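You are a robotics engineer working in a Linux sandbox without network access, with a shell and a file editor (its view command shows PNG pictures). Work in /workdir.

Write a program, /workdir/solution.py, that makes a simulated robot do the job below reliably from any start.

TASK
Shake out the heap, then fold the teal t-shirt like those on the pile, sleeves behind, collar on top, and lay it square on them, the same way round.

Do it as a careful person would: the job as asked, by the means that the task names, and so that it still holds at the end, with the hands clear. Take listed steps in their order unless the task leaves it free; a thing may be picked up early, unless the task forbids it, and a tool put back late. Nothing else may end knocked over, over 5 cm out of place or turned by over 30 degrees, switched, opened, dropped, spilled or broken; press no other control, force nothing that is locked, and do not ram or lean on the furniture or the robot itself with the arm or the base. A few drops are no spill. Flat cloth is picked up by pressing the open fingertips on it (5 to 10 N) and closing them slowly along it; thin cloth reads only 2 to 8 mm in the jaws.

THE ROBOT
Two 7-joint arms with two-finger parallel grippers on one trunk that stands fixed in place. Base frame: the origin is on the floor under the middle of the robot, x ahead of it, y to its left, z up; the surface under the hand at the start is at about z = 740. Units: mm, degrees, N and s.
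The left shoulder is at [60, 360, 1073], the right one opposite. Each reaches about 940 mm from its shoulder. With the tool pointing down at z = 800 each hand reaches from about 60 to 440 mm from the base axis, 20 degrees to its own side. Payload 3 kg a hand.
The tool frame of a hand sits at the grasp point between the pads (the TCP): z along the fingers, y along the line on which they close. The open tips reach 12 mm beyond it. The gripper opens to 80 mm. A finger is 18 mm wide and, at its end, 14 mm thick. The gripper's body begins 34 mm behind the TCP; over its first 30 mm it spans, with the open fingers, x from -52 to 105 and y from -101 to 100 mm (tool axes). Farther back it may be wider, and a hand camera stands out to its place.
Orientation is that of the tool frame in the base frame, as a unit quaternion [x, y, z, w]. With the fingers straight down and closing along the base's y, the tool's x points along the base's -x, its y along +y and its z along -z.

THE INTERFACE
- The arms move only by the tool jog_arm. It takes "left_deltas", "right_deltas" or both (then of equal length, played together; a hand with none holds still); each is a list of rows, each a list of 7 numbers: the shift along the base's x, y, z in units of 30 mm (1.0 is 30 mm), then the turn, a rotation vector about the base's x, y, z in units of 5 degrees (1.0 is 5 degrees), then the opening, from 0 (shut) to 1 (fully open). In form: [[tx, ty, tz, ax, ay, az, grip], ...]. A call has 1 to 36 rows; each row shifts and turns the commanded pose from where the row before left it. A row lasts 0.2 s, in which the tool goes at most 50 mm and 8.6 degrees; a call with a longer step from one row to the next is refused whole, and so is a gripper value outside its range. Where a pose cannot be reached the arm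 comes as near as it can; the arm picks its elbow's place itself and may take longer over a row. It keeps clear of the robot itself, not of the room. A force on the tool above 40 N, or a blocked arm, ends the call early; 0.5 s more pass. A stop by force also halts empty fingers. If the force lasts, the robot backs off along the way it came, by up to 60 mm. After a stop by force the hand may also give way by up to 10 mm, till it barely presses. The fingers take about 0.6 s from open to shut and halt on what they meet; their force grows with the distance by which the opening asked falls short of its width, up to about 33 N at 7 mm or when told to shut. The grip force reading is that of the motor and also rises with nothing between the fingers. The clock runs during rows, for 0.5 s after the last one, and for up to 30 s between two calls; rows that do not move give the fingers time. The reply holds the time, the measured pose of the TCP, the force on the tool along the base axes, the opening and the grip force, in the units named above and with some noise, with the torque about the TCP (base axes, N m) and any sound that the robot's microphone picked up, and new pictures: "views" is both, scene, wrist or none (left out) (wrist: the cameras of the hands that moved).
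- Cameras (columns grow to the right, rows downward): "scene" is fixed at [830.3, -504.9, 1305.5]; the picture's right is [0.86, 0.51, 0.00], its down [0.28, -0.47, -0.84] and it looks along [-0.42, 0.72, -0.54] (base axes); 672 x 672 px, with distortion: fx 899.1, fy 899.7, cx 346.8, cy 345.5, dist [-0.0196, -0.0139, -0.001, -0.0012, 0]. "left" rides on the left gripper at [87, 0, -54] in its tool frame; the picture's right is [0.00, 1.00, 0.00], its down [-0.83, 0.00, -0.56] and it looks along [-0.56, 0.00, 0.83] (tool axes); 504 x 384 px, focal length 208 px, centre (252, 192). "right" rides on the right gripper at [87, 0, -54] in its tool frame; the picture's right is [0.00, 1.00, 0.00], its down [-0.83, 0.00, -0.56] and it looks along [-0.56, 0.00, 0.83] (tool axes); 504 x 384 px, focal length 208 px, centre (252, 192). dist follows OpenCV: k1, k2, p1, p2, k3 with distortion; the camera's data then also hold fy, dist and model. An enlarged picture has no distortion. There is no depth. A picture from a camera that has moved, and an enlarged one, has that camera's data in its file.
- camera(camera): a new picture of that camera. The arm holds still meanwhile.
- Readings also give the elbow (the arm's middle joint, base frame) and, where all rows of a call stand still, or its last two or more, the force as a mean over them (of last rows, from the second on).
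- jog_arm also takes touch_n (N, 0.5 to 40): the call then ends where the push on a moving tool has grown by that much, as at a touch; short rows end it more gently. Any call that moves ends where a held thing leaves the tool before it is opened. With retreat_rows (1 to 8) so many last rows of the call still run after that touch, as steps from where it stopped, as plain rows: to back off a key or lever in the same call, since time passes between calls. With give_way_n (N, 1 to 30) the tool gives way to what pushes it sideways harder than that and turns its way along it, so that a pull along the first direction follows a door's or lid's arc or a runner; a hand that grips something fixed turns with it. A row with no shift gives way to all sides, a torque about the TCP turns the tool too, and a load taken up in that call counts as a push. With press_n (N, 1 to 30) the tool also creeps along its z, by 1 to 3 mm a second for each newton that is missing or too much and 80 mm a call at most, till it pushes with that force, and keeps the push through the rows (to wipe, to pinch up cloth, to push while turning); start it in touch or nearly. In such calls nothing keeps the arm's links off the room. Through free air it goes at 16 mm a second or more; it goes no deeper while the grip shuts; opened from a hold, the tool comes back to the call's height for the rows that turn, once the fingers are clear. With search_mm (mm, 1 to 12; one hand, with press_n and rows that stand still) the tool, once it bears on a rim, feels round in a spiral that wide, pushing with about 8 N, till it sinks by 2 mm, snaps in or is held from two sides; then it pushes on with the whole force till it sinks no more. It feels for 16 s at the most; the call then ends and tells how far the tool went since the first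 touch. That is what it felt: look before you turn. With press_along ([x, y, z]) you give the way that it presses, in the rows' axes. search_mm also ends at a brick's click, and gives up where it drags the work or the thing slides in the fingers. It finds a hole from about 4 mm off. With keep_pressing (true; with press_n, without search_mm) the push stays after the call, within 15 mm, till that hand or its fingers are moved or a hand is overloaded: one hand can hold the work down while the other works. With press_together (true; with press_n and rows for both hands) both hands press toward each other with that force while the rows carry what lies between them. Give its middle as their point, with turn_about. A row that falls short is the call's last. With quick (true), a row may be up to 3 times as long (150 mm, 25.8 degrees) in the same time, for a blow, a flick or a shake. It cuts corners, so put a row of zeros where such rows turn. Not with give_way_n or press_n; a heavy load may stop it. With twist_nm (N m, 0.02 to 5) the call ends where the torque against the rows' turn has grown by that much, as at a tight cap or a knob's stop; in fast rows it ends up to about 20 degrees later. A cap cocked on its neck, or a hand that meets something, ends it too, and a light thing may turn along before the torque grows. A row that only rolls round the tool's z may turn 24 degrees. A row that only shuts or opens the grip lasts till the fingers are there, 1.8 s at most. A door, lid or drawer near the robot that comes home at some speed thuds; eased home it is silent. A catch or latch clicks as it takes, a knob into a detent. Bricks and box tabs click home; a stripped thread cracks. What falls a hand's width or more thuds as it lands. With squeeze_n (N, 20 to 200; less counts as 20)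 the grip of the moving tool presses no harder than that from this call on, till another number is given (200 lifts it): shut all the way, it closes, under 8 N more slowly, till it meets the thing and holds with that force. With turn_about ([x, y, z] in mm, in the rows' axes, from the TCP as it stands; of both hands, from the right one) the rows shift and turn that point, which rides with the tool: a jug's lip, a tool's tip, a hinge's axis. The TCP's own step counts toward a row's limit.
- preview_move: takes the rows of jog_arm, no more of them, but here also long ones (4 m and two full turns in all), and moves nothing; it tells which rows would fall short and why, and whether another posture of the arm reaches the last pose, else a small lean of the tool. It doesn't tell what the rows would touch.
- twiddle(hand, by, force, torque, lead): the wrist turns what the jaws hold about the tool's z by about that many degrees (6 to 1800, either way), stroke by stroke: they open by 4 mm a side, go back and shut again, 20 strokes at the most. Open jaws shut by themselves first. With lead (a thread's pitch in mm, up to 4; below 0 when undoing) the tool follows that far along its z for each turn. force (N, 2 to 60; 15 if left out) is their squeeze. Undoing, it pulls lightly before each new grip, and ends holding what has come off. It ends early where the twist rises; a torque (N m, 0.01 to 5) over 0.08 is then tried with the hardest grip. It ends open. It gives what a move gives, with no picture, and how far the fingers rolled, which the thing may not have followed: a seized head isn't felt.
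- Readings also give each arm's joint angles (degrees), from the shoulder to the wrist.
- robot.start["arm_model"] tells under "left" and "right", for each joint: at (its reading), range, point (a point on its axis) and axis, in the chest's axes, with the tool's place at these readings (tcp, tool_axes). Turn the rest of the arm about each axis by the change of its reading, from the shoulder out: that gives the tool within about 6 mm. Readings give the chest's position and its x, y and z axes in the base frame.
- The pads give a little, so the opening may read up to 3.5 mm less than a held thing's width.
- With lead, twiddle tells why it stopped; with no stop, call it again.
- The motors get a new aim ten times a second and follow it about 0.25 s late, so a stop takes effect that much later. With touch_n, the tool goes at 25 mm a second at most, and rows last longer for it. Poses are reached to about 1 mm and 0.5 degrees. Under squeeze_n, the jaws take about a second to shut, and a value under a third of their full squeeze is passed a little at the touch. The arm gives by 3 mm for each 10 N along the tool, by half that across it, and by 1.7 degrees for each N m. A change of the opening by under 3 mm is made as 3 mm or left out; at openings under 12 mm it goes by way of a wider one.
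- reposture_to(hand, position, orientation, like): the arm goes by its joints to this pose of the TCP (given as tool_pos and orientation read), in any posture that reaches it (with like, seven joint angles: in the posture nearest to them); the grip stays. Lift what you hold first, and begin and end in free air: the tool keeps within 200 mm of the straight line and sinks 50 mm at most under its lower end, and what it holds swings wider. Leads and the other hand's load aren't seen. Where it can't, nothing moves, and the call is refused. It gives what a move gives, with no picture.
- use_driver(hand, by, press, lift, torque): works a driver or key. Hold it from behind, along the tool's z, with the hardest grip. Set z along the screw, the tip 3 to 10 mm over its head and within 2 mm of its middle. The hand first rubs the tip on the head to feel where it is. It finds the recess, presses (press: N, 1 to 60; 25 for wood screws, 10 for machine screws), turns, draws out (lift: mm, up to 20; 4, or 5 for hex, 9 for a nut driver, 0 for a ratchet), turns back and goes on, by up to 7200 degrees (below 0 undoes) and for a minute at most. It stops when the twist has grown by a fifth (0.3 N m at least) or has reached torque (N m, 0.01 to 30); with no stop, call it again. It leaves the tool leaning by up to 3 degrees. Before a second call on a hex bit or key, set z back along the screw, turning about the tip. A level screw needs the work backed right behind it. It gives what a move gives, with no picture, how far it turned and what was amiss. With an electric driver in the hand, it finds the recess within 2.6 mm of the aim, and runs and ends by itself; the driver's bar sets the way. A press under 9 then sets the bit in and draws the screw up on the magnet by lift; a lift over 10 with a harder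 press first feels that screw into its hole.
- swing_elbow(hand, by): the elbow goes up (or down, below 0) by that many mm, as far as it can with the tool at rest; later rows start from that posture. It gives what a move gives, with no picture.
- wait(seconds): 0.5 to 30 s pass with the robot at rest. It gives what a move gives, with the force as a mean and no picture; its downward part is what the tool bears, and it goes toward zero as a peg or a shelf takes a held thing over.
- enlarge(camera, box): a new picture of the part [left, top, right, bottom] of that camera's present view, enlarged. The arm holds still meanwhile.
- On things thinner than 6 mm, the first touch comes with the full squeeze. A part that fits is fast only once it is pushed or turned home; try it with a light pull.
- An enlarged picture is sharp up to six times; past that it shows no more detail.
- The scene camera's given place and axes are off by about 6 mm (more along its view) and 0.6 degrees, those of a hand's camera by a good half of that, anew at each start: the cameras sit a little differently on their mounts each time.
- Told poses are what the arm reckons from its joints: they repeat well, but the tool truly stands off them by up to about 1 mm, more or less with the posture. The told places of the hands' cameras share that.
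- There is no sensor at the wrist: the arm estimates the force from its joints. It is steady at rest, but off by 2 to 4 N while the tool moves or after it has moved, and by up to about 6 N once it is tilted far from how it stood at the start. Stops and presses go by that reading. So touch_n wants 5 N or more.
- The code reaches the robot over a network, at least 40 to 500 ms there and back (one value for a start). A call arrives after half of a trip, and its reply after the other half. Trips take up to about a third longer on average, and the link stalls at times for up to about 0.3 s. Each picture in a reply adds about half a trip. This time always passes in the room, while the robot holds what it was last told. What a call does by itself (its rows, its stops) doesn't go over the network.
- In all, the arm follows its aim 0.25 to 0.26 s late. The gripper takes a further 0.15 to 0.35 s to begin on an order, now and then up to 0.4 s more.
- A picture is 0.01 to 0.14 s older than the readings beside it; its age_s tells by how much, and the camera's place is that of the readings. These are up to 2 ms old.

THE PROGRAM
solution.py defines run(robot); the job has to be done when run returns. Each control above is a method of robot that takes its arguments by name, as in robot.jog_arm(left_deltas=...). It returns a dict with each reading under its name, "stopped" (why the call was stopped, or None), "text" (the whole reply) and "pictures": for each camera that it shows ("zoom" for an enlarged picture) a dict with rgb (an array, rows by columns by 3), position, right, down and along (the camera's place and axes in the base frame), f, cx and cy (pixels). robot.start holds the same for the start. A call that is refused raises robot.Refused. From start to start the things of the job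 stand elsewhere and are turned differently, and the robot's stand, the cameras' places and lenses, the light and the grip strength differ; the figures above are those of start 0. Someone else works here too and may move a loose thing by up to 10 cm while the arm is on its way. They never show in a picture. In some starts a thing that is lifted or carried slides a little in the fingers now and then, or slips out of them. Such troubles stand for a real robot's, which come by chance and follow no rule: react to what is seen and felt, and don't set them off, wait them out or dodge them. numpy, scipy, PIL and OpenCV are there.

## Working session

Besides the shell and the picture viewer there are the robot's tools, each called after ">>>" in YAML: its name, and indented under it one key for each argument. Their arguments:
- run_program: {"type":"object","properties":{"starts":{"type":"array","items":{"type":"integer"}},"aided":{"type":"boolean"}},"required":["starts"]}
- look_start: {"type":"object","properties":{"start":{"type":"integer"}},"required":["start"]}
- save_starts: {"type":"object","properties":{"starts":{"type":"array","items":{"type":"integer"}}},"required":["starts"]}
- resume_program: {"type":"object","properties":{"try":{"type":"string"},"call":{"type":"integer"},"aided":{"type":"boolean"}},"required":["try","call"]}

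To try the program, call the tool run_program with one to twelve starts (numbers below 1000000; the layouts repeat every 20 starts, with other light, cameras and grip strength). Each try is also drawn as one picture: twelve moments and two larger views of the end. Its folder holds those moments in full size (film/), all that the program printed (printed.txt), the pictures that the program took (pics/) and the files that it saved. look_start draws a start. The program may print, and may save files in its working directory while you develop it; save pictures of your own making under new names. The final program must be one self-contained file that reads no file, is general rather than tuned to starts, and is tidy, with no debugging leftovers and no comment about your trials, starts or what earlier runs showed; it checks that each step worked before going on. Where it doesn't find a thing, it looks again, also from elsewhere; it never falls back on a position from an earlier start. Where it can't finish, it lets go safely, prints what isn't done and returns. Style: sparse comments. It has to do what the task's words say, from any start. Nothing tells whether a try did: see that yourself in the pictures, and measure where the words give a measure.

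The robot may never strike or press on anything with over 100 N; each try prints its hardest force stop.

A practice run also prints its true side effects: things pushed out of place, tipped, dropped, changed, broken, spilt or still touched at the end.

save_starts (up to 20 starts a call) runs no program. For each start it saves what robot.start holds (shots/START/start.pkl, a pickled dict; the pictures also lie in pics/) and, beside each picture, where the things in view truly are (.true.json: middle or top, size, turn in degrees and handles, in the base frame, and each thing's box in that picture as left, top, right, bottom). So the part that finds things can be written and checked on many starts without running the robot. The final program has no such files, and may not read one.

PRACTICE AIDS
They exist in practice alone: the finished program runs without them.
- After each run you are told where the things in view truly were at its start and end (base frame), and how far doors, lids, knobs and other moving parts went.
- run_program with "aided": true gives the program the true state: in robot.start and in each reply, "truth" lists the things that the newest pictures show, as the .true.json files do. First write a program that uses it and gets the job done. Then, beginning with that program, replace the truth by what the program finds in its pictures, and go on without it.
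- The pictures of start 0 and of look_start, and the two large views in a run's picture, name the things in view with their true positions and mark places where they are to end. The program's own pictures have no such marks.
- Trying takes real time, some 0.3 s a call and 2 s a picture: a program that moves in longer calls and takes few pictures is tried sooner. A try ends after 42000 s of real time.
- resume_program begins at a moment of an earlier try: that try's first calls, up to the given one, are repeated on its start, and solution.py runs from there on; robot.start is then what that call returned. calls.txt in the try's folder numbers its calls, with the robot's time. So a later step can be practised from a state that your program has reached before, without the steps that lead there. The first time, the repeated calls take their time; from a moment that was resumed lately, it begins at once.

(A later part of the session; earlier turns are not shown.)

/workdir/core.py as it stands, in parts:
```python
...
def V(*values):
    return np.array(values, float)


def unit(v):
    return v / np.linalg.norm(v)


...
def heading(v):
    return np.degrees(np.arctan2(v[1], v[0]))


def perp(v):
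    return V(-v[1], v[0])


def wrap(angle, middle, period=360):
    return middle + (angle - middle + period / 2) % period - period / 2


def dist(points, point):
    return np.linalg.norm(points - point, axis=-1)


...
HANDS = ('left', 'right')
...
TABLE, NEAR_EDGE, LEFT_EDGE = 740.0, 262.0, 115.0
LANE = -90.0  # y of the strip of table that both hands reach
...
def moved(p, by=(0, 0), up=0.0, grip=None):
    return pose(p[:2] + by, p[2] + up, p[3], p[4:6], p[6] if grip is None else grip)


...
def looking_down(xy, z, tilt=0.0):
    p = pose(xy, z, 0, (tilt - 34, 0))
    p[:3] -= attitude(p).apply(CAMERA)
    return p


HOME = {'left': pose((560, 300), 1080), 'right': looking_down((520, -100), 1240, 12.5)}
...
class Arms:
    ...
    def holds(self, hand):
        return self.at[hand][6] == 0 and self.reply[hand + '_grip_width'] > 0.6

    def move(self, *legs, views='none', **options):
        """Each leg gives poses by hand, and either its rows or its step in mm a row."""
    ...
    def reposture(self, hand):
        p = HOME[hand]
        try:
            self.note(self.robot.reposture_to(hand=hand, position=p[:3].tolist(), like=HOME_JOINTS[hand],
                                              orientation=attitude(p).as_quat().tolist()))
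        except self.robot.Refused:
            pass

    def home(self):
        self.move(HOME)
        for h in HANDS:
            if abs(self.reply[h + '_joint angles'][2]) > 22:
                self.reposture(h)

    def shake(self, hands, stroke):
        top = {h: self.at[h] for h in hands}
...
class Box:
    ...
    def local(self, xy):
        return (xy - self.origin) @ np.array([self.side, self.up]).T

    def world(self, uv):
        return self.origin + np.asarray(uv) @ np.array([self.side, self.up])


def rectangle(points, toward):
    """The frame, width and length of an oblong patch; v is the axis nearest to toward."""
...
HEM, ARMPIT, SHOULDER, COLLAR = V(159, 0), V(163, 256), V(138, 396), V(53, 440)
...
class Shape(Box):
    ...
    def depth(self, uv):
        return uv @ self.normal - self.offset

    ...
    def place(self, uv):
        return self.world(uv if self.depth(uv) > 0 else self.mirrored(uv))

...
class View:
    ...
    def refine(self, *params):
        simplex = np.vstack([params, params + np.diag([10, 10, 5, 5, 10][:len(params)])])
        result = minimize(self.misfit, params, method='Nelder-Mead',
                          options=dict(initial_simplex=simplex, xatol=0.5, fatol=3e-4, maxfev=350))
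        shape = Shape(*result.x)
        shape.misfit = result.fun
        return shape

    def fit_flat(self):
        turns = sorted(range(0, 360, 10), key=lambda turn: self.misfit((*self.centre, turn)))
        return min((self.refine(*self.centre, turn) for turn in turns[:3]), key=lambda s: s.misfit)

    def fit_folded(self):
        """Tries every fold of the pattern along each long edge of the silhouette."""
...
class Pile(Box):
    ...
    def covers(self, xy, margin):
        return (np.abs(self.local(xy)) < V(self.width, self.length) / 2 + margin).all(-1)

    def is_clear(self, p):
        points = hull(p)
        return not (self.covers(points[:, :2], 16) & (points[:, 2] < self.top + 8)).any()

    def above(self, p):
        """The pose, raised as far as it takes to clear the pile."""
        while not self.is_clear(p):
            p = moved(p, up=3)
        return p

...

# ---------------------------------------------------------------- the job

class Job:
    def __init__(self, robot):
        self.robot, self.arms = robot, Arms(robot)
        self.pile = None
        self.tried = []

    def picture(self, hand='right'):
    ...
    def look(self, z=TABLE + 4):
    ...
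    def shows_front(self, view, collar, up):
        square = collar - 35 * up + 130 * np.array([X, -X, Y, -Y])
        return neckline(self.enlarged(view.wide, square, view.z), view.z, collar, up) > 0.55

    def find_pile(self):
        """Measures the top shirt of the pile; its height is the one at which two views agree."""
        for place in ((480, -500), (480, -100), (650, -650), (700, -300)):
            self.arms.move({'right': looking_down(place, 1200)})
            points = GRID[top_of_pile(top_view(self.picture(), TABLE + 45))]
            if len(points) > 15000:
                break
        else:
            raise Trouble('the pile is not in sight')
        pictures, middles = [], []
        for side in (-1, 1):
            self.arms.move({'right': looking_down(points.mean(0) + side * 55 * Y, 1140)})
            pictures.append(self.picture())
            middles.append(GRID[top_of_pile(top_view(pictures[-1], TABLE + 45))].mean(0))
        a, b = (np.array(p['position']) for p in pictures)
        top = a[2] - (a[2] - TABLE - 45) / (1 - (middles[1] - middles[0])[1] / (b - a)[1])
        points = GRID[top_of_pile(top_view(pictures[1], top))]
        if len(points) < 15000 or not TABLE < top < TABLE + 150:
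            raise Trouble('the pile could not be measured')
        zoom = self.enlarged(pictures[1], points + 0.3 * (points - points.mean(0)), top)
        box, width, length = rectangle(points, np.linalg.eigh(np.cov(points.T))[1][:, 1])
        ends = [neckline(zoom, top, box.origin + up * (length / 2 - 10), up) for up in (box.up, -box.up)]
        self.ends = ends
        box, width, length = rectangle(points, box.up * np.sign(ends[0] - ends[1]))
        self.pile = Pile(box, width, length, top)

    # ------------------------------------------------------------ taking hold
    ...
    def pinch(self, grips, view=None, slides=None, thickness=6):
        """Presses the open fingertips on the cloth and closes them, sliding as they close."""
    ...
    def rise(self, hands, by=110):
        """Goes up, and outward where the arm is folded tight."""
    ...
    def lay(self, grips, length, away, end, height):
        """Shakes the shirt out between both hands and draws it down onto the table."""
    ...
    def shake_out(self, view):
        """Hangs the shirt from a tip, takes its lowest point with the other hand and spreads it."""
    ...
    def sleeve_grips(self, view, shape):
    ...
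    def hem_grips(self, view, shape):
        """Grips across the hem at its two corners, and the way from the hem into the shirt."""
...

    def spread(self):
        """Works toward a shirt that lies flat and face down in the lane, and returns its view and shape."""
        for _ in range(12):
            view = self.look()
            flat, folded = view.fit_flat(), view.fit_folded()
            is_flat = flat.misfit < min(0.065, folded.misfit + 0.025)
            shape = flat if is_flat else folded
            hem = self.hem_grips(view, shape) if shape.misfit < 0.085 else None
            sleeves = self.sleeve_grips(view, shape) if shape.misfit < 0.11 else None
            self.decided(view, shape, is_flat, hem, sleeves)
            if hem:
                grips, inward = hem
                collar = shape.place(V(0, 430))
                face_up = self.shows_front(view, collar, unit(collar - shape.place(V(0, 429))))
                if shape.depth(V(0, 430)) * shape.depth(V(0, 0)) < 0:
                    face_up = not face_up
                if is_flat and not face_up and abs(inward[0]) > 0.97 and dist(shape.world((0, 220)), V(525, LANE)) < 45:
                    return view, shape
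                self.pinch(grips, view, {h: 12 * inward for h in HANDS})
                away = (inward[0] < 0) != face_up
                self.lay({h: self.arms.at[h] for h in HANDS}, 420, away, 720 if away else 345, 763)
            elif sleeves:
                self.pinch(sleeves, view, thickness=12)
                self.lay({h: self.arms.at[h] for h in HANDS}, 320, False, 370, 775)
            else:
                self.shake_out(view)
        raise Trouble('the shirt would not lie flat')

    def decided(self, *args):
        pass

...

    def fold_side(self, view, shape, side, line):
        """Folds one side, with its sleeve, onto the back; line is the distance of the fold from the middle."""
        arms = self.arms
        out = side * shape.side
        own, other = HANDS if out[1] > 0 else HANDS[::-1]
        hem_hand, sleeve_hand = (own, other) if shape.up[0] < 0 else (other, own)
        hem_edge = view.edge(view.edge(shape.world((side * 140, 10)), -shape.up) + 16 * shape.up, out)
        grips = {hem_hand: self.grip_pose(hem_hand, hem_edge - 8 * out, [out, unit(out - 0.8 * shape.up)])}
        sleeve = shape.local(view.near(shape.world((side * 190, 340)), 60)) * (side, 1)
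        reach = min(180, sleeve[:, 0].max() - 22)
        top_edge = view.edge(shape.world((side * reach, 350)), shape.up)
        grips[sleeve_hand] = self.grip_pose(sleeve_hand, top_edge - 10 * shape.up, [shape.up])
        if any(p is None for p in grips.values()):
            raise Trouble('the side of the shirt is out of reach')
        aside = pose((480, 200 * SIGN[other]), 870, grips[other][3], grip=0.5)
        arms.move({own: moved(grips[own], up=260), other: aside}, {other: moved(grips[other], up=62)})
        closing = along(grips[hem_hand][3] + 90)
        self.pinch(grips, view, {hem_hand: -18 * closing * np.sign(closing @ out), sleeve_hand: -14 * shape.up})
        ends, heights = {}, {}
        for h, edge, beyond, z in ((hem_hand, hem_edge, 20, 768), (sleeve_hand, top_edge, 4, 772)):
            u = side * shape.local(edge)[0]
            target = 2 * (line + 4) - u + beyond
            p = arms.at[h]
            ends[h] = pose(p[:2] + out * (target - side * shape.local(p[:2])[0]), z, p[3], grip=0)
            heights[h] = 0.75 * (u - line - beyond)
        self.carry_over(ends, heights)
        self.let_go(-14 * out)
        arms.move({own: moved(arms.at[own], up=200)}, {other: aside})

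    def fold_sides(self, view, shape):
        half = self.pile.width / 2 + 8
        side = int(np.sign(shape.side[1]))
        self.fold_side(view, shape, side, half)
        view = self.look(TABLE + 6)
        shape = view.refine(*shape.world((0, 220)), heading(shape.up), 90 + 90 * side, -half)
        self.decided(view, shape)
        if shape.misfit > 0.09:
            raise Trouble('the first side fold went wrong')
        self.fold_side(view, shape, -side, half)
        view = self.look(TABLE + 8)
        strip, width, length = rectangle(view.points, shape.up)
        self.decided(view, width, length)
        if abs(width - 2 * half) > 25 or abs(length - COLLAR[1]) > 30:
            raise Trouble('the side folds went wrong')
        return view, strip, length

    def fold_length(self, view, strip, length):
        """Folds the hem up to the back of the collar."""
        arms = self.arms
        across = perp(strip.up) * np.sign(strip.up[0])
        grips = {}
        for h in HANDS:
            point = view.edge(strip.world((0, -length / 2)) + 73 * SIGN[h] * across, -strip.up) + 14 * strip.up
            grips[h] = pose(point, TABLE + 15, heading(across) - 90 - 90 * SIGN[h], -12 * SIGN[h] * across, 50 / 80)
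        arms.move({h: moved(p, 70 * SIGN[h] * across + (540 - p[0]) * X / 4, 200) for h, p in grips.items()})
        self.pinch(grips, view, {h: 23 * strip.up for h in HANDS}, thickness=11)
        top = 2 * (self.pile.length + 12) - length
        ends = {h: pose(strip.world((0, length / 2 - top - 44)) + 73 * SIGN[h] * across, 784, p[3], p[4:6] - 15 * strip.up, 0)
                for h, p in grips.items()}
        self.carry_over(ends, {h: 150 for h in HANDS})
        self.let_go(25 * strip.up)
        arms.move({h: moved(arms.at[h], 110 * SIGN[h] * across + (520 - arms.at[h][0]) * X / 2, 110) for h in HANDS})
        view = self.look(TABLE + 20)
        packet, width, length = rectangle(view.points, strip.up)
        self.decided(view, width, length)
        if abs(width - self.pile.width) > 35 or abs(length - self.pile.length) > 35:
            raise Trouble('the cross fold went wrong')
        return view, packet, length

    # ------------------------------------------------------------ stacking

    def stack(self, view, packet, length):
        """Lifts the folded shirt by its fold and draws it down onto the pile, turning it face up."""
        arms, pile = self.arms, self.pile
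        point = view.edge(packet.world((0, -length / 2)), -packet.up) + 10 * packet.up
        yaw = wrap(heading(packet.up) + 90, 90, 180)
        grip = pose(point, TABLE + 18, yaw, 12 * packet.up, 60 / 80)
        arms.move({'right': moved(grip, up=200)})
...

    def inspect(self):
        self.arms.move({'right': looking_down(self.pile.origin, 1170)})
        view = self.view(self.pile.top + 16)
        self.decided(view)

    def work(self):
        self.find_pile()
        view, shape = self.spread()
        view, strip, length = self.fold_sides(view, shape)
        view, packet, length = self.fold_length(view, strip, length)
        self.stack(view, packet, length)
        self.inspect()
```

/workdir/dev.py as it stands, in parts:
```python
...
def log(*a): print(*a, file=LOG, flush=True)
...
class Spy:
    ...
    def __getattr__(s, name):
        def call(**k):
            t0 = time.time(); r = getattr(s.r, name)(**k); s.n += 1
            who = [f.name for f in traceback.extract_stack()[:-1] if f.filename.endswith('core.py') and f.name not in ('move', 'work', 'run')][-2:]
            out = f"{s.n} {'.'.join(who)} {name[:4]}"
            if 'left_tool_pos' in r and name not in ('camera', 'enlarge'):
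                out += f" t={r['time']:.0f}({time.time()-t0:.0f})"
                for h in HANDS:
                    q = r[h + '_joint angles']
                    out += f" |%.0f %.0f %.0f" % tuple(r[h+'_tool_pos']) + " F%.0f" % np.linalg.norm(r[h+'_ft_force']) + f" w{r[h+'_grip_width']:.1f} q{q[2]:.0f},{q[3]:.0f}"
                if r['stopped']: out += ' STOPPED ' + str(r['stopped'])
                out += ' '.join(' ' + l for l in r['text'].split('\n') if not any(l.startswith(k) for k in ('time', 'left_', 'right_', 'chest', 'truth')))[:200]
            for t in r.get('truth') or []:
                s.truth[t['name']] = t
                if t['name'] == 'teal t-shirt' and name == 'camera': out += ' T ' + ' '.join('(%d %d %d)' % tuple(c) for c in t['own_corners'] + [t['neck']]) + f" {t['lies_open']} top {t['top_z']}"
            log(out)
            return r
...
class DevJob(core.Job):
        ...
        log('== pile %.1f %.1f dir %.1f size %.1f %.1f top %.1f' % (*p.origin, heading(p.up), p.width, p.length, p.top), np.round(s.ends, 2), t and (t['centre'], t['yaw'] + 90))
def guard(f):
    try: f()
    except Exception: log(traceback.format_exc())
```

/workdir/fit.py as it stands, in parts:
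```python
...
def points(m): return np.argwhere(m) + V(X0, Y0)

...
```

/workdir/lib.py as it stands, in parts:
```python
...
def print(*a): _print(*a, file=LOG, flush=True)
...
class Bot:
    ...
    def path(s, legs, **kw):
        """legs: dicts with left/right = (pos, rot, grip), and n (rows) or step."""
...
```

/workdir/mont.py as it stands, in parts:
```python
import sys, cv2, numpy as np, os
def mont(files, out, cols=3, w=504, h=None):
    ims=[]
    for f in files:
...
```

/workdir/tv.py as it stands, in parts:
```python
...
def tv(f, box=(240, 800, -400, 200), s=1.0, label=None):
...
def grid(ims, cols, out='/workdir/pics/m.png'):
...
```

```bash
cd /workdir && python3 - <<'EOF'
import json,glob
for s in range(20):
    f=glob.glob(f'shots/{s}/pics/*scene*.true.json')
    if not f: continue
    t=json.load(open(f[0]))
    t=t if isinstance(t,list) else t.get('things',t)
    if s==0: print(json.dumps(t)[:1800])
    print(s,[(x['name'][:14],x.get('top_z'),x.get('size')) for x in t])
EOF
cat runs/018_start6/log.txt | cut -c1-220 | tail -25; ls runs/018_start6 runs/018_start6/pics | head -40
```

```text
[{"name": "teal t-shirt", "centre": [487.0, -159.0, 772.0], "corners": [[388.0, -115.0, 742.0], [558.0, -259.0, 744.0], [588.0, -210.0, 744.0], [439.0, -42.0, 748.0]], "top_z": 851.0, "own_corners": [[566.0, -155.0, 741.0], [494.0, -163.0, 741.0], [438.0, -61.0, 741.0], [542.0, -236.0, 741.0]], "lies_open": 0.2, "neck": [403.0, -137.0, 745.0], "box": [85, 505, 308, 694]}]
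0 [('teal t-shirt', 851.0, None)]
1 [('teal t-shirt', 851.0, None)]
2 [('teal t-shirt', 851.0, None), ('folded orange ', None, [189.0, 229.0, 21.0]), ('folded yellow ', None, [189.0, 229.0, 21.0]), ('foam whipper l', None, [420.0, 193.0, 265.0]), ('beige laundry ', None, [240.0, 280.0, 8.0])]
3 [('teal t-shirt', 851.0, None), ('folded orange ', None, [189.0, 229.0, 21.0]), ('folded yellow ', None, [189.0, 229.0, 21.0]), ('beige laundry ', None, [240.0, 280.0, 8.0])]
4 [('teal t-shirt', 851.0, None), ('folded orange ', None, [189.0, 229.0, 21.0]), ('folded yellow ', None, [189.0, 229.0, 21.0])]
5 [('teal t-shirt', 851.0, None), ('folded orange ', None, [189.0, 229.0, 21.0]), ('folded yellow ', None, [189.0, 229.0, 21.0]), ('beige laundry ', None, [240.0, 280.0, 8.0])]
6 [('teal t-shirt', 851.0, None)]
7 [('teal t-shirt', 851.0, None), ('folded orange ', None, [189.0, 229.0, 21.0]), ('folded yellow ', None, [189.0, 229.0, 21.0]), ('beige laundry ', None, [240.0, 280.0, 8.0])]
8 [('teal t-shirt', 851.0, None)]
9 [('teal t-shirt', 851.0, None), ('folded orange ', None, [189.0, 229.0, 21.0]), ('folded yellow ', None, [189.0, 229.0, 21.0]), ('beige laundry ', None, [240.0, 280.0, 8.0])]
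10 [('teal t-shirt', 851.0, None)]
11 [('teal t-shirt', 851.0, None), ('folded orange ', None, [189.0, 229.0, 21.0]), ('folded yellow ', None, [189.0, 229.0, 21.0]), ('beige laundry ', None, [240.0, 280.0, 8.0]), ('foam whipper l', None, [420.0, 193.0, 265.0])]
12 [('teal t-shirt', 851.0, None), ('folded orange ', None, [189.0, 229.0, 21.0]), ('folded yellow ', None, [189.0, 229.0, 21.0])]
13 [('teal t-shirt', 851.0, None), ('folded orange ', None, [189.0, 229.0, 21.0]), ('folded yellow ', None, [189.0, 229.0, 21.0])]
14 [('teal t-shirt', 851.0, None), ('foam whipper l', None, [420.0, 193.0, 265.0])]
15 [('teal t-shirt', 851.0, None), ('folded orange ', None, [189.0, 229.0, 21.0]), ('folded yellow ', None, [189.0, 229.0, 21.0]), ('beige laundry ', None, [240.0, 280.0, 8.0])]
16 [('teal t-shirt', 851.0, None), ('folded orange ', None, [189.0, 229.0, 21.0]), ('folded yellow ', None, [189.0, 229.0, 21.0]), ('beige laundry ', None, [240.0, 280.0, 8.0])]
17 [('teal t-shirt', 851.0, None)]
18 [('teal t-shirt', 851.0, None), ('folded orange ', None, [189.0, 229.0, 21.0]), ('folded yellow ', None, [189.0, 229.0, 21.0]), ('beige laundry ', None, [240.0, 280.0, 8.0])]
19 [('teal t-shirt', 851.0, None)]
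[above] t=203 (17) |l 540 118 907.3 F -0 1 0 w79.8 |r 523 -96 774.9 F 1 -1 -2 w60.6
      36 12 -15 132 65 41 -122 e 188 293 1366 | 18 32 9 121 0 38 -63 e 280 -272 1297
[press] t=204 (35) |l 540 118 907.3 F -0 1 0 w79.8 |r 521 -97 765.6 F 1 -0 0 w60.6
      36 12 -15 132 65 41 -122 e 188 293 1366 | 18 33 9 121 0 36 -63 e 285 -270 1293
    T (325 -87 744) (329 -161 757) (450 -79 759) (394 -92 752) (333 -97 742) 0.24 787.0 {}
[close] t=207 (89) |l 540 118 907.3 F -0 1 -0 w79.8 |r 493 -96 761.2 F 3 -0 4 w8.3
      36 12 -15 132 65 41 -122 e 188 293 1366 | 18 31 10 126 0 33 -62 e 276 -270 1301
    T (320 -86 745) (322 -162 758) (443 -80 756) (386 -92 753) (327 -96 742) 0.23 784.0 {}
[lift] t=211 (124) |l 540 118 907.2 F -1 -0 1 w79.8 |r 381 -97 1068.6 F 2 -1 -1 w8.1
      36 12 -15 132 65 41 -122 e 188 293 1366 | 23 -23 14 142 6 60 -56 e 2 -362 1395
    T (351 -83 878) (357 -145 866) (371 -80 993) (379 -88 932) (396 -96 854) 0.09 1080.0 {}
[carry] t=216 (141) |l 481 -251 961.5 F -3 -1 0 w79.8 |r 619 -559 1055.1 F 1 -1 -1 w8.1
      57 30 -3 99 58 27 -82 e 189 166 1302 | 0 9 -20 109 3 61 -116 e 187 -388 1373
    T (586 -549 864) (602 -607 852) (606 -543 979) (615 -553 918) (632 -558 840) 0.09 1066.0 {}
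[lay] t=218 (72) |l 481 -251 961.5 F -3 -1 0 w79.8 |r 504 -569 950.2 F 1 -0 -1 w8.1
      57 30 -3 99 58 27 -82 e 189 166 1302 | -3 0 -22 137 0 42 -120 e 137 -395 1387
    T (527 -555 791) (559 -611 791) (499 -555 869) (532 -560 816) (585 -559 756) 0.12 961.0 {}
[lay] t=221 (96) |l 480 -251 961.6 F -2 0 1 w79.8 |r 374 -581 819.7 F 2 -0 0 w8.6
      57 30 -3 99 58 27 -82 e 189 166 1302 | -9 7 -23 158 9 14 -136 e 167 -410 1377
    T (526 -557 797) (534 -621 806) (430 -562 805) (487 -562 817) (562 -562 791) 0.22 842.0 {}
[rel] t=224 (80) |l 481 -251 961.3 F -1 -0 0 w79.8 |r 366 -583 926.1 F 1 -0 0 w48.6
      57 30 -3 99 58 27 -82 e 189 166 1302 | -12 -15 -25 159 -12 35 -121 e 38 -392 1397
    T (529 -556 795) (537 -622 801) (436 -561 808) (493 -563 816) (567 -562 791) 0.24 832.0 {}
[] t=228 (3) |l 562 298 1078.8 F -2 -0 -0 w79.8 |r 502 -562 1055.9 F -0 -0 0 w80.1
      44 -9 -35 126 -6 61 12 e 103 385 1396 | -12 8 -8 107 -9 93 -18 e 184 -399 1373
runs/018_start6:
calls.txt
film
film.png
log.txt
pics
pile.png
printed.txt
solution.py

runs/018_start6/pics:
124_right.json
124_right.png
124_scene.json
124_scene.png
125_right.json
125_right.png
125_scene.json
125_scene.png
126_left.json
126_left.png
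127_right.json
127_right.png
127_scene.json
127_scene.png
128_left.json
128_left.png
129_left.json
129_left.png
129_right.json
129_right.png
129_scene.json
129_scene.png
130_right.json
130_right.png
130_scene.json
130_scene.png
131_left.json
131_left.png
132_right.json
```

```bash
cd /workdir && ls runs/019_start6/pics | head -20; grep == runs/019_start6/log.txt; python3 - <<'EOF'
import cv2, json, numpy as np, glob, core
from core import *
fs=sorted(glob.glob('runs/019_start6/pics/*zoom*.png'))
f=fs[0]; j=json.load(open(f[:-4]+'.json')); print(j)
a=cv2.imread(f)
b=cv2.imread('runs/018_start6/pile.png')
print(a.shape,b.shape)
import mont
mont.mont([a,b],'pics/m.png',2,600,600)
EOF
```

```text
000_left.json
000_left.png
000_right.json
000_right.png
000_scene.json
000_scene.png
003_right.json
003_right.png
005_right.json
005_right.png
008_right.json
008_right.png
009_zoom.json
009_zoom.png
011_right.json
011_right.png
012_zoom.json
012_zoom.png
== pile 460.4 -570.5 dir 6.5 size 176.9 213.5 top 782.0 [0.16 0.96] ([462.0, -572.0, 779.0], 5.0)
== top00 area 28
{'position': [460.4, -514.8, 1139.2], 'right': [-0.0012, 1.0, -0.0011], 'down': [1.0, 0.0012, 0.0037], 'along': [0.0037, -0.0011, -1.0], 'f': 433.0, 'cx': 315.7, 'cy': 192.0, 'age_s': 0.03}
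(384, 504, 3) (800, 1050, 3)
```

View /workdir/pics/m.png

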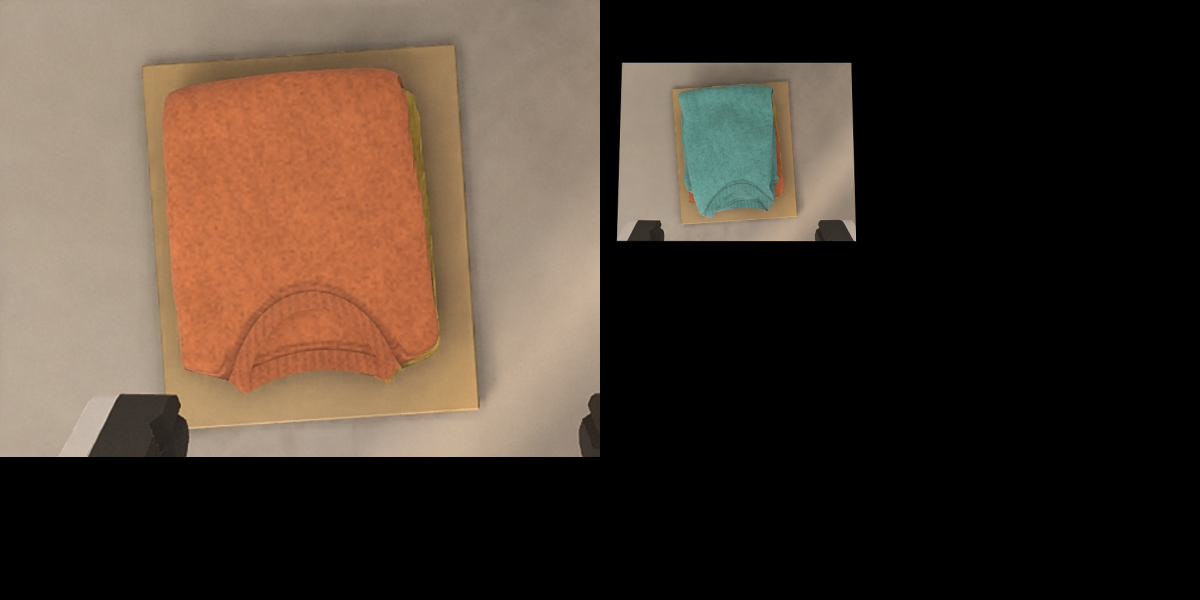

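```bash
cd /workdir && cp core.py core_v0.py && python3 - <<'EOF'
s=open('core.py').read()
s=s.replace("""        self.pile = Pile(box, width, length, top)
""","""        self.pile = Pile(box, width + 10, length + 14, top + 8)  # its edges are rounded and its middle bulges
""")
s=s.replace("""self.covers(points[:, :2], 16) & (points[:, 2] < self.top + 8)""","""self.covers(points[:, :2], 12) & (points[:, 2] < self.top + 6)""")
s=s.replace("""        self.pile = None
        self.tried = []
""","""        self.pile, self.tried = None, []
        self.stage, self.up, self.side = LOOSE, X, 1
""")
s=s.replace("""# ---------------------------------------------------------------- the job

""","""# ---------------------------------------------------------------- the job

LOOSE, HALF, STRIP, PACKET, STACKED, DONE = range(6)


""")
i=s.index("    def spread(self):"); j=s.index("    def decided(")
s=s[:i]+'''    def spread(self, view):
        """One step toward a shirt that lies flat and face down in the lane; returns its shape once it does."""
        flat, folded = view.fit_flat(), view.fit_folded()
        is_flat = flat.misfit < min(0.065, folded.misfit + 0.025)
        shape = flat if is_flat else folded
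        hem = self.hem_grips(view, shape) if shape.misfit < 0.085 else None
        sleeves = self.sleeve_grips(view, shape) if shape.misfit < 0.11 else None
        self.decided(view, shape, is_flat, hem, sleeves)
        if hem:
            grips, inward = hem
            collar = shape.place(V(0, 430))
            face_up = self.shows_front(view, collar, unit(collar - shape.place(V(0, 429))))
            if shape.depth(V(0, 430)) * shape.depth(V(0, 0)) < 0:
                face_up = not face_up
            if is_flat and not face_up and abs(inward[0]) > 0.97 and dist(shape.world((0, 220)), V(525, LANE)) < 45:
                return shape
            self.pinch(grips, view, {h: 12 * inward for h in HANDS})
            away = (inward[0] < 0) != face_up
            self.lay({h: self.arms.at[h] for h in HANDS}, 420, away, 720 if away else 345, 763)
        elif sleeves:
            self.pinch(sleeves, view, thickness=12)
            self.lay({h: self.arms.at[h] for h in HANDS}, 320, False, 370, 775)
        else:
            self.shake_out(view)
        return None

'''+s[j:]
i=s.index("    def fold_sides(self"); j=s.index("    def fold_length(")
s=s[:i]+s[j:]
s=s.replace('''    def fold_side(self, view, shape, side, line):
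        """Folds one side, with its sleeve, onto the back; line is the distance of the fold from the middle."""
        arms = self.arms
''','''    def fold_side(self, view, shape, side):
        """Folds one side, with its sleeve, onto the back."""
        arms, line = self.arms, self.pile.width / 2 + 3
''')
s=s.replace("top = 2 * (self.pile.length + 12) - length","top = 2 * (self.pile.length + 2) - length")
i=s.index("        view = self.look(TABLE + 20)\n"); j=s.index("    # ------------------------------------------------------------ stacking")
s=s[:i]+"\n"+s[j:]
i=s.index("    def inspect(self):")
s=s[:i]+'''    def inspect(self):
        self.arms.move({'right': looking_down(self.pile.origin, 1170)})
        view = self.view(self.pile.top + 10)
        box, width, length = rectangle(view.points, self.pile.up)
        self.decided(view, 'off %.0f %.0f turn %.0f' % (*self.pile.local(box.origin), wrap(heading(box.up) - heading(self.pile.up), 0)), width, length)
        return True

    # ------------------------------------------------------------ the order of work

    def step(self):
        """Looks at the shirt and takes it one stage on; a fold that went wrong is shaken out again."""
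        if self.stage == STACKED and self.inspect():
            return DONE
        view, pile = self.look(TABLE + (4, 6, 8, 20, 4)[self.stage]), self.pile
        if self.stage == HALF:
            middle = view.centre - 38 * self.side * perp(self.up)
            shape = view.refine(*middle, heading(self.up), 90 + 90 * self.side, -pile.width / 2)
            self.decided(view, shape)
            if shape.misfit < 0.09:
                self.fold_side(view, shape, -self.side)
                return STRIP
        elif self.stage in (STRIP, PACKET):
            box, width, length = rectangle(view.points, self.up)
            self.decided(view, width, length)
            if self.stage == STRIP and abs(width - pile.width) < 25 and abs(length - COLLAR[1]) < 30:
                self.fold_length(view, box, length)
                return PACKET
            if self.stage == PACKET and abs(width - pile.width) < 35 and abs(length - pile.length) < 35:
                self.stack(view, box, length)
                return STACKED
        self.stage = LOOSE
        shape = self.spread(view)
        if shape is None:
            return LOOSE
        self.up, self.side = shape.up, int(np.sign(shape.side[1]))
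        self.fold_side(view, shape, self.side)
        return HALF

    def put_down(self):
        """Lays whatever hangs from the hands in the lane, and takes the open hands up."""
        arms = self.arms
        holding = {h: arms.at[h] for h in HANDS if arms.holds(h)}
        if holding and min(p[2] for p in holding.values()) > TABLE + 130:
            middle = np.mean([p[:2] for p in holding.values()], 0)
            with suppress(Trouble):
                arms.move({h: moved(p, V(600, LANE) - middle, max(0, 1100 - p[2])) for h, p in holding.items()},
                          {h: self.pile.above(moved(p, V(440, LANE) - middle, TABLE + 100 - p[2])) for h, p in holding.items()})
        with suppress(Trouble):
            arms.move(dict({h: moved(p, grip=max(p[6], 0.5)) for h, p in arms.at.items()}, rows=1))
        for h in sorted(HANDS, key=lambda h: -arms.at[h][2]):
            if arms.at[h][2] < TABLE + 200:
                with suppress(Trouble):
                    self.rise([h], 130)

    def work(self):
        failures = 0
        for _ in range(30):
            try:
                if self.pile is None:
                    self.find_pile()
                self.stage, failures = self.step(), 0
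            except Trouble as trouble:
                self.report(trouble)
                self.put_down()
                failures += 1
                if failures == 3:
                    self.stage = LOOSE
            if self.stage == DONE or failures == 8:
                break

    def report(self, trouble):
        print(f'Looking again, as {trouble}.')
'''
s=s.replace("import cv2\n","from contextlib import suppress\n\nimport cv2\n",1)
s=s.replace("""    def home(self):
        self.move(HOME)
        for h in HANDS:
            if abs(self.reply[h + '_joint angles'][2]) > 22:
                self.reposture(h)
""","""    def home(self):
        with suppress(Trouble):
            self.move(HOME)
        for h in HANDS:
            if abs(self.reply[h + '_joint angles'][2]) > 22 or dist(self.at[h][:4], HOME[h][:4]) > 20:
                self.reposture(h)
""")
open('core.py','w').write(s)
d=open('dev.py').read()
d=d.replace("('time', 'left_', 'right_', 'chest', 'truth')))[:200]","('time', 'left_', 'right_', 'chest', 'truth')) and 'joints allow' not in l)[:160]")
d=d.replace("""def guard(f):""","""    def report(s, t): log('== TROUBLE', t)
    limit = 99
    def step(s):
        s.limit -= 1
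        if s.limit < 0: raise SystemExit
        return super().step()
def guard(f):""")
d=d.replace("    except Exception: log(traceback.format_exc())","    except SystemExit: log('== limit')\n    except Exception: log('== ' + traceback.format_exc())")
d=d.replace("not in ('move', 'work', 'run')","not in ('move', 'work', 'run', 'step')")
open('dev.py','w').write(d)
EOF
cat > solution.py <<'EOF'
import sys; sys.path.insert(0, '/workdir')
from dev import *
def run(robot):
    j = DevJob(Spy(robot)); j.limit = 6
    guard(j.work)
EOF
python3 -c "import core"; sed -n 40,52p runs/013_start6/calls.txt | cut -c1-150
```

```text
40 98.1 s jog_arm
41 100.4 s jog_arm
42 107.1 s jog_arm
43 114.0 s jog_arm
44 117.7 s jog_arm
45 117.8 s camera
46 118.0 s enlarge
47 118.2 s enlarge
```

>>> resume_program:
  try: "013_start6"
  call: 47
  aided: true

```text
start 6: the program ran to its end; ended at 233 s after 58 calls; force stops 0; side effects: none; picture: runs/020_start6/film.png
truly, at the start (base frame, mm): teal t-shirt middle [493.0, -141.0, 772.0], its own corners (two of the hem, then the upper outer ends) [[414.0, -145.0, 741.0], [486.0, -137.0, 741.0], [542.0, -239.0, 741.0], [438.0, -64.0, 741.0]], the middle of its top edge [577.0, -163.0, 745.0], 20% lying open
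truly, at the end (base frame, mm): teal t-shirt middle [443.0, -569.0, 804.0], its own corners (two of the hem, then the upper outer ends) [[517.0, -496.0, 795.0], [548.0, -612.0, 799.0], [508.0, -641.0, 808.0], [460.0, -493.0, 810.0]], the middle of its top edge [564.0, -534.0, 791.0], 27% lying open; folded orange t-shirt middle [462.0, -572.0, 779.0], turned -85.0 degrees; folded yellow t-shirt middle [467.0, -566.0, 758.0], turned -88.0 degrees; beige laundry board middle [467.0, -567.0, 744.0], turned -86.0 degrees
```

```bash
cd /workdir && cut -c1-230 runs/020_start6/log.txt && python3 tv.py 240,800,-720,200 3 0.55 runs/020_start6/top*.png
```

```text
1 find_pile jog_ t=121(2) |420 300 1047 F1 w80.1 q-59,148 |522 -499 1108 F1 w80.1 q-15,100
2 find_pile.picture came T (750 68 743) (751 -248 751) (438 -278 748) (396 69 741) (324 -99 742) 0.94 top 775.0
3 find_pile jog_ t=123(1) |420 300 1047 F1 w80.1 q-59,148 |502 -625 1046 F1 w80.1 q-20,101
4 find_pile.picture came T (750 68 743) (751 -248 751) (438 -278 748) (396 69 741) (324 -99 742) 0.94 top 775.0
5 find_pile jog_ t=124(1) |420 299 1047 F2 w80.1 q-59,148 |501 -515 1046 F2 w80.1 q-15,110
6 find_pile.picture came T (750 68 743) (751 -248 751) (438 -278 748) (396 69 741) (324 -99 742) 0.94 top 775.0
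7 find_pile.enlarged enla
== pile 460.5 -570.9 dir 6.4 size 188.1 228.6 top 788.4 [0.14 0.99] ([462.0, -572.0, 779.0], 5.0)
8 look.home jog_ t=128(2) |560 301 1080 F2 w80.1 q-72,122 |582 -102 1157 F2 w80.1 q-0,79
9 home.reposture repo t=132(2) |560 300 1080 F1 w80.1 q0,126 |582 -102 1158 F1 w80.1 q-0,79
10 view.picture came T (750 68 743) (751 -248 751) (438 -278 748) (396 69 741) (324 -99 742) 0.94 top 775.0
11 view.enlarged enla
== top00 area 142 fit 0.029 o=751,-90 up=-179 fold 90 -280 True True True
12 shows_front.enlarged enla
== front False
13 fold_side jog_ t=138(4) |731 61 1015 F1 w40.0 q7,73 |377 84 817 F2 w40.0 q9,128
14 fold_side.pinch jog_ t=140(2) |731 63 881 F2 w40.0 q6,79 |378 84 817 F1 w40.0 q9,128
15 fold_side.pinch jog_ t=142(25) |730 61 760 F2 w40.0 q5,76 |377 84 760 F1 w40.0 q7,126
16 fold_side.pinch jog_ t=143(19) |730 61 755 F5 w39.8 q5,76 |377 84 756 F7 w39.8 q7,125
17 fold_side.pinch jog_ t=145(39) |732 44 755 F7 w2.6 q5,72 |391 85 756 F8 w2.9 q7,124
18 fold_side.carry_over jog_ t=148(52) |732 -30 764 F1 w2.6 q5,56 |394 -71 768 F2 w2.6 q6,146
19 fold_side.let_go jog_ t=150(37) |732 -43 814 F3 w27.6 q5,55 |394 -86 819 F2 w27.8 q10,150
20 fold_side jog_ t=152(6) |731 -44 1014 F2 w27.6 q5,44 |480 -200 870 F2 w39.8 q6,147
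21 look.home jog_ t=155(2) |560 299 1081 F1 w79.6 q-2,126 |580 -100 1157 F1 w79.8 q5,80
22 view.picture came T (751 -38 753) (751 -240 751) (439 -278 749) (394 -41 766) (323 -101 742) 0.71 top 776.0
23 view.enlarged enla
== top01 area 105 fit 0.025 o=748,-83 up=-178 fold -174 -98
24 fold_side jog_ t=162(4) |388 -275 816 F1 w39.5 q10,85 |739 -235 1015 F1 w39.8 q-3,88
25 fold_side.pinch jog_ t=164(2) |385 -276 816 F1 w39.5 q10,86 |738 -236 880 F1 w39.8 q-2,94
26 fold_side.pinch jog_ t=165(13) |386 -275 761 F2 w39.5 q10,83 |739 -235 761 F2 w39.8 q-2,90
27 fold_side.pinch jog_ t=166(17) |387 -276 755 F6 w39.5 q10,83 |739 -234 754 F3 w39.5 q-2,90
28 fold_side.pinch jog_ t=168(41) |400 -276 755 F9 w4.7 q10,80 |739 -217 754 F8 w5.7 q-2,89
29 fold_side.carry_over jog_ t=171(51) |396 -119 767 F1 w3.1 q10,117 |735 -147 763 F1 w2.6 q-1,85
30 fold_side.let_go jog_ t=173(32) |395 -105 818 F2 w28.1 q12,122 |735 -133 813 F2 w27.6 q-1,86
31 fold_side jog_ t=177(4) |480 200 870 F1 w41.1 q8,147 |735 -133 1014 F1 w27.6 q-1,81
32 look.home jog_ t=180(2) |560 299 1080 F1 w80.1 q3,126 |582 -100 1158 F2 w79.6 q2,79
33 view.picture came T (753 -43 754) (745 -132 765) (403 -166 750) (397 -36 766) (323 -96 742) 0.48 top 780.0
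34 view.enlarged enla
== top02 area 69 163.8 432.8
35 fold_length jog_ t=183(2) |686 57 955 F1 w49.9 q14,96 |688 -228 956 F1 w49.7 q8,106
36 fold_length.pinch jog_ t=184(2) |737 -12 879 F1 w49.9 q12,72 |735 -158 879 F2 w49.7 q9,92
37 fold_length.pinch jog_ t=186(7) |737 -12 766 F1 w49.9 q12,68 |736 -159 767 F2 w49.7 q8,89
38 fold_length.pinch jog_ t=188(23) |738 -14 758 F5 w50.2 q12,66 |736 -156 757 F6 w49.9 q8,88
39 fold_length.pinch jog_ t=190(43) |716 -16 758 F6 w4.2 q12,75 |714 -156 757 F6 w4.4 q9,95
40 fold_length.carry_over jog_ t=194(95) |388 -24 779 F2 w4.2 q-19,143 |392 -171 780 F1 w4.4 q-2,144
41 fold_length.let_go jog_ t=196(38) |363 -25 831 F0 w28.1 q-21,148 |368 -172 830 F1 w28.3 q-1,153
42 fold_length jog_ t=198(24) |438 86 940 F1 w28.1 q-5,155 |448 -281 940 F1 w28.3 q7,164
43 look.home jog_ t=202(3) |560 299 1081 F1 w80.1 q-11,126 |582 -101 1157 F1 w79.8 q27,80
44 home.reposture repo t=204(2) |560 300 1081 F1 w80.1 q-11,126 |582 -100 1158 F2 w79.8 q4,79
45 view.picture came T (341 -58 764) (348 -148 770) (412 -167 747) (406 -34 755) (328 -98 742) 0.26 top 790.0
46 view.enlarged enla
== top03 area 35 175.4 213.7
47 stack jog_ t=207(2) |560 300 1081 F2 w80.1 q-11,126 |530 -92 959 F1 w59.8 q13,118
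48 stack.pinch jog_ t=208(1) |560 300 1081 F2 w80.1 q-11,126 |530 -91 883 F2 w59.8 q12,120
49 stack.pinch jog_ t=210(8) |560 300 1081 F2 w80.1 q-11,126 |531 -91 776 F1 w59.8 q10,119
50 stack.pinch jog_ t=211(34) |560 300 1081 F2 w80.1 q-11,126 |527 -92 760 F6 w59.3 q10,120
51 stack.pinch jog_ t=214(66) |560 300 1081 F1 w80.1 q-11,126 |499 -93 757 F6 w7.5 q11,124
52 stack jog_ t=218(84) |560 300 1081 F1 w80.1 q-11,126 |418 -98 1068 F2 w6.5 q14,138
53 stack jog_ t=222(94) |560 300 1081 F2 w80.1 q-11,126 |624 -552 1062 F1 w6.5 q-22,121
54 stack jog_ t=227(127) |560 300 1081 F2 w80.1 q-11,126 |375 -581 823 F1 w6.5 q-25,158
55 stack jog_ t=230(42) |560 300 1081 F2 w80.1 q-11,126 |375 -581 933 F2 w47.6 q-27,158
56 inspect jog_ t=233(2) |560 300 1081 F2 w80.1 q-11,126 |503 -571 1077 F2 w77.5 q-14,103
57 view.picture came T (517 -496 795) (548 -612 799) (508 -641 808) (460 -493 810) (564 -534 791) 0.27 top 832.0
58 view.enlarged enla
== top04 area 38 off -6 -3 turn 3 177.8 239.1
```

View /workdir/pics/m.png

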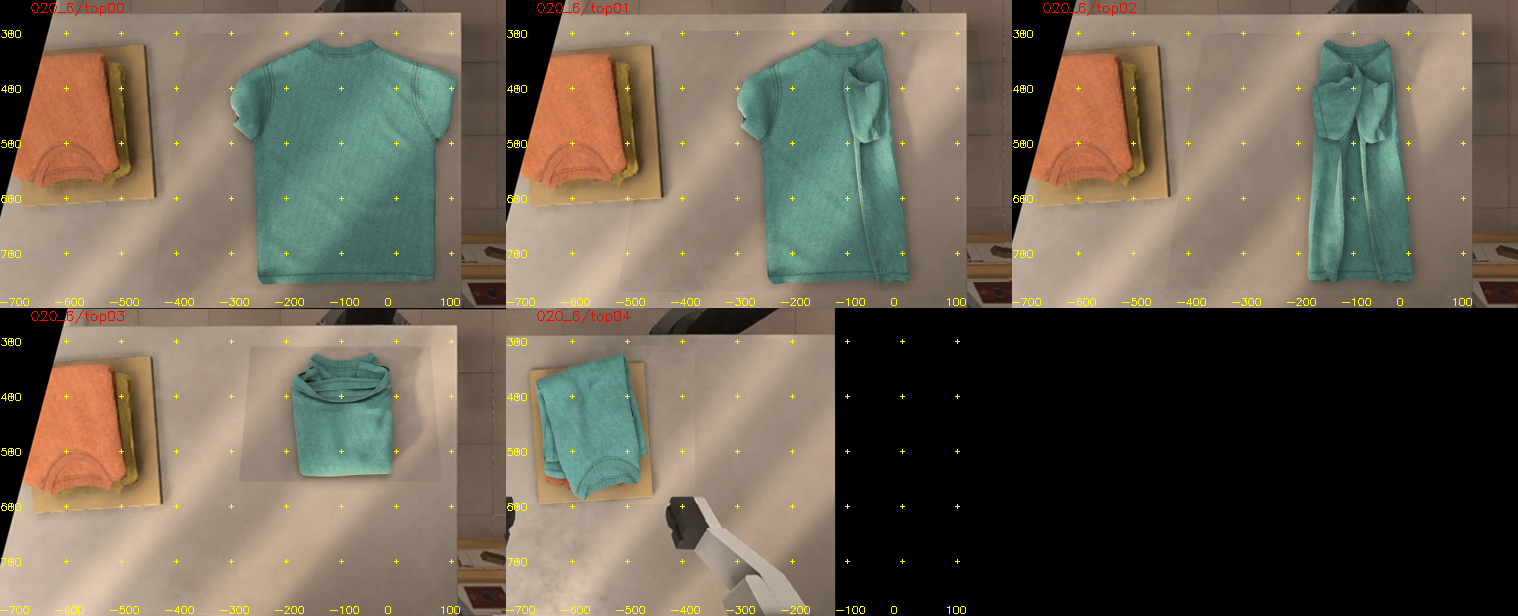

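```bash
cd /workdir && python3 - <<'EOF'
from tv import *
d='runs/020_start6/'
a=[tv(d+'top01.png',(290,780,-220,60),1.3),tv(d+'top02.png',(290,780,-220,60),1.3),tv(d+'top03.png',(290,780,-220,60),1.3),tv(d+'top04.png',(290,780,-700,-420),1.3)]
grid(a,4)
EOF
ls runs/020_start6/film
```

```text
00_118s.png
01_124s.png
02_132s.png
03_140s.png
04_148s.png
05_162s.png
06_171s.png
07_183s.png
08_194s.png
09_207s.png
10_222s.png
11_233s.png
```

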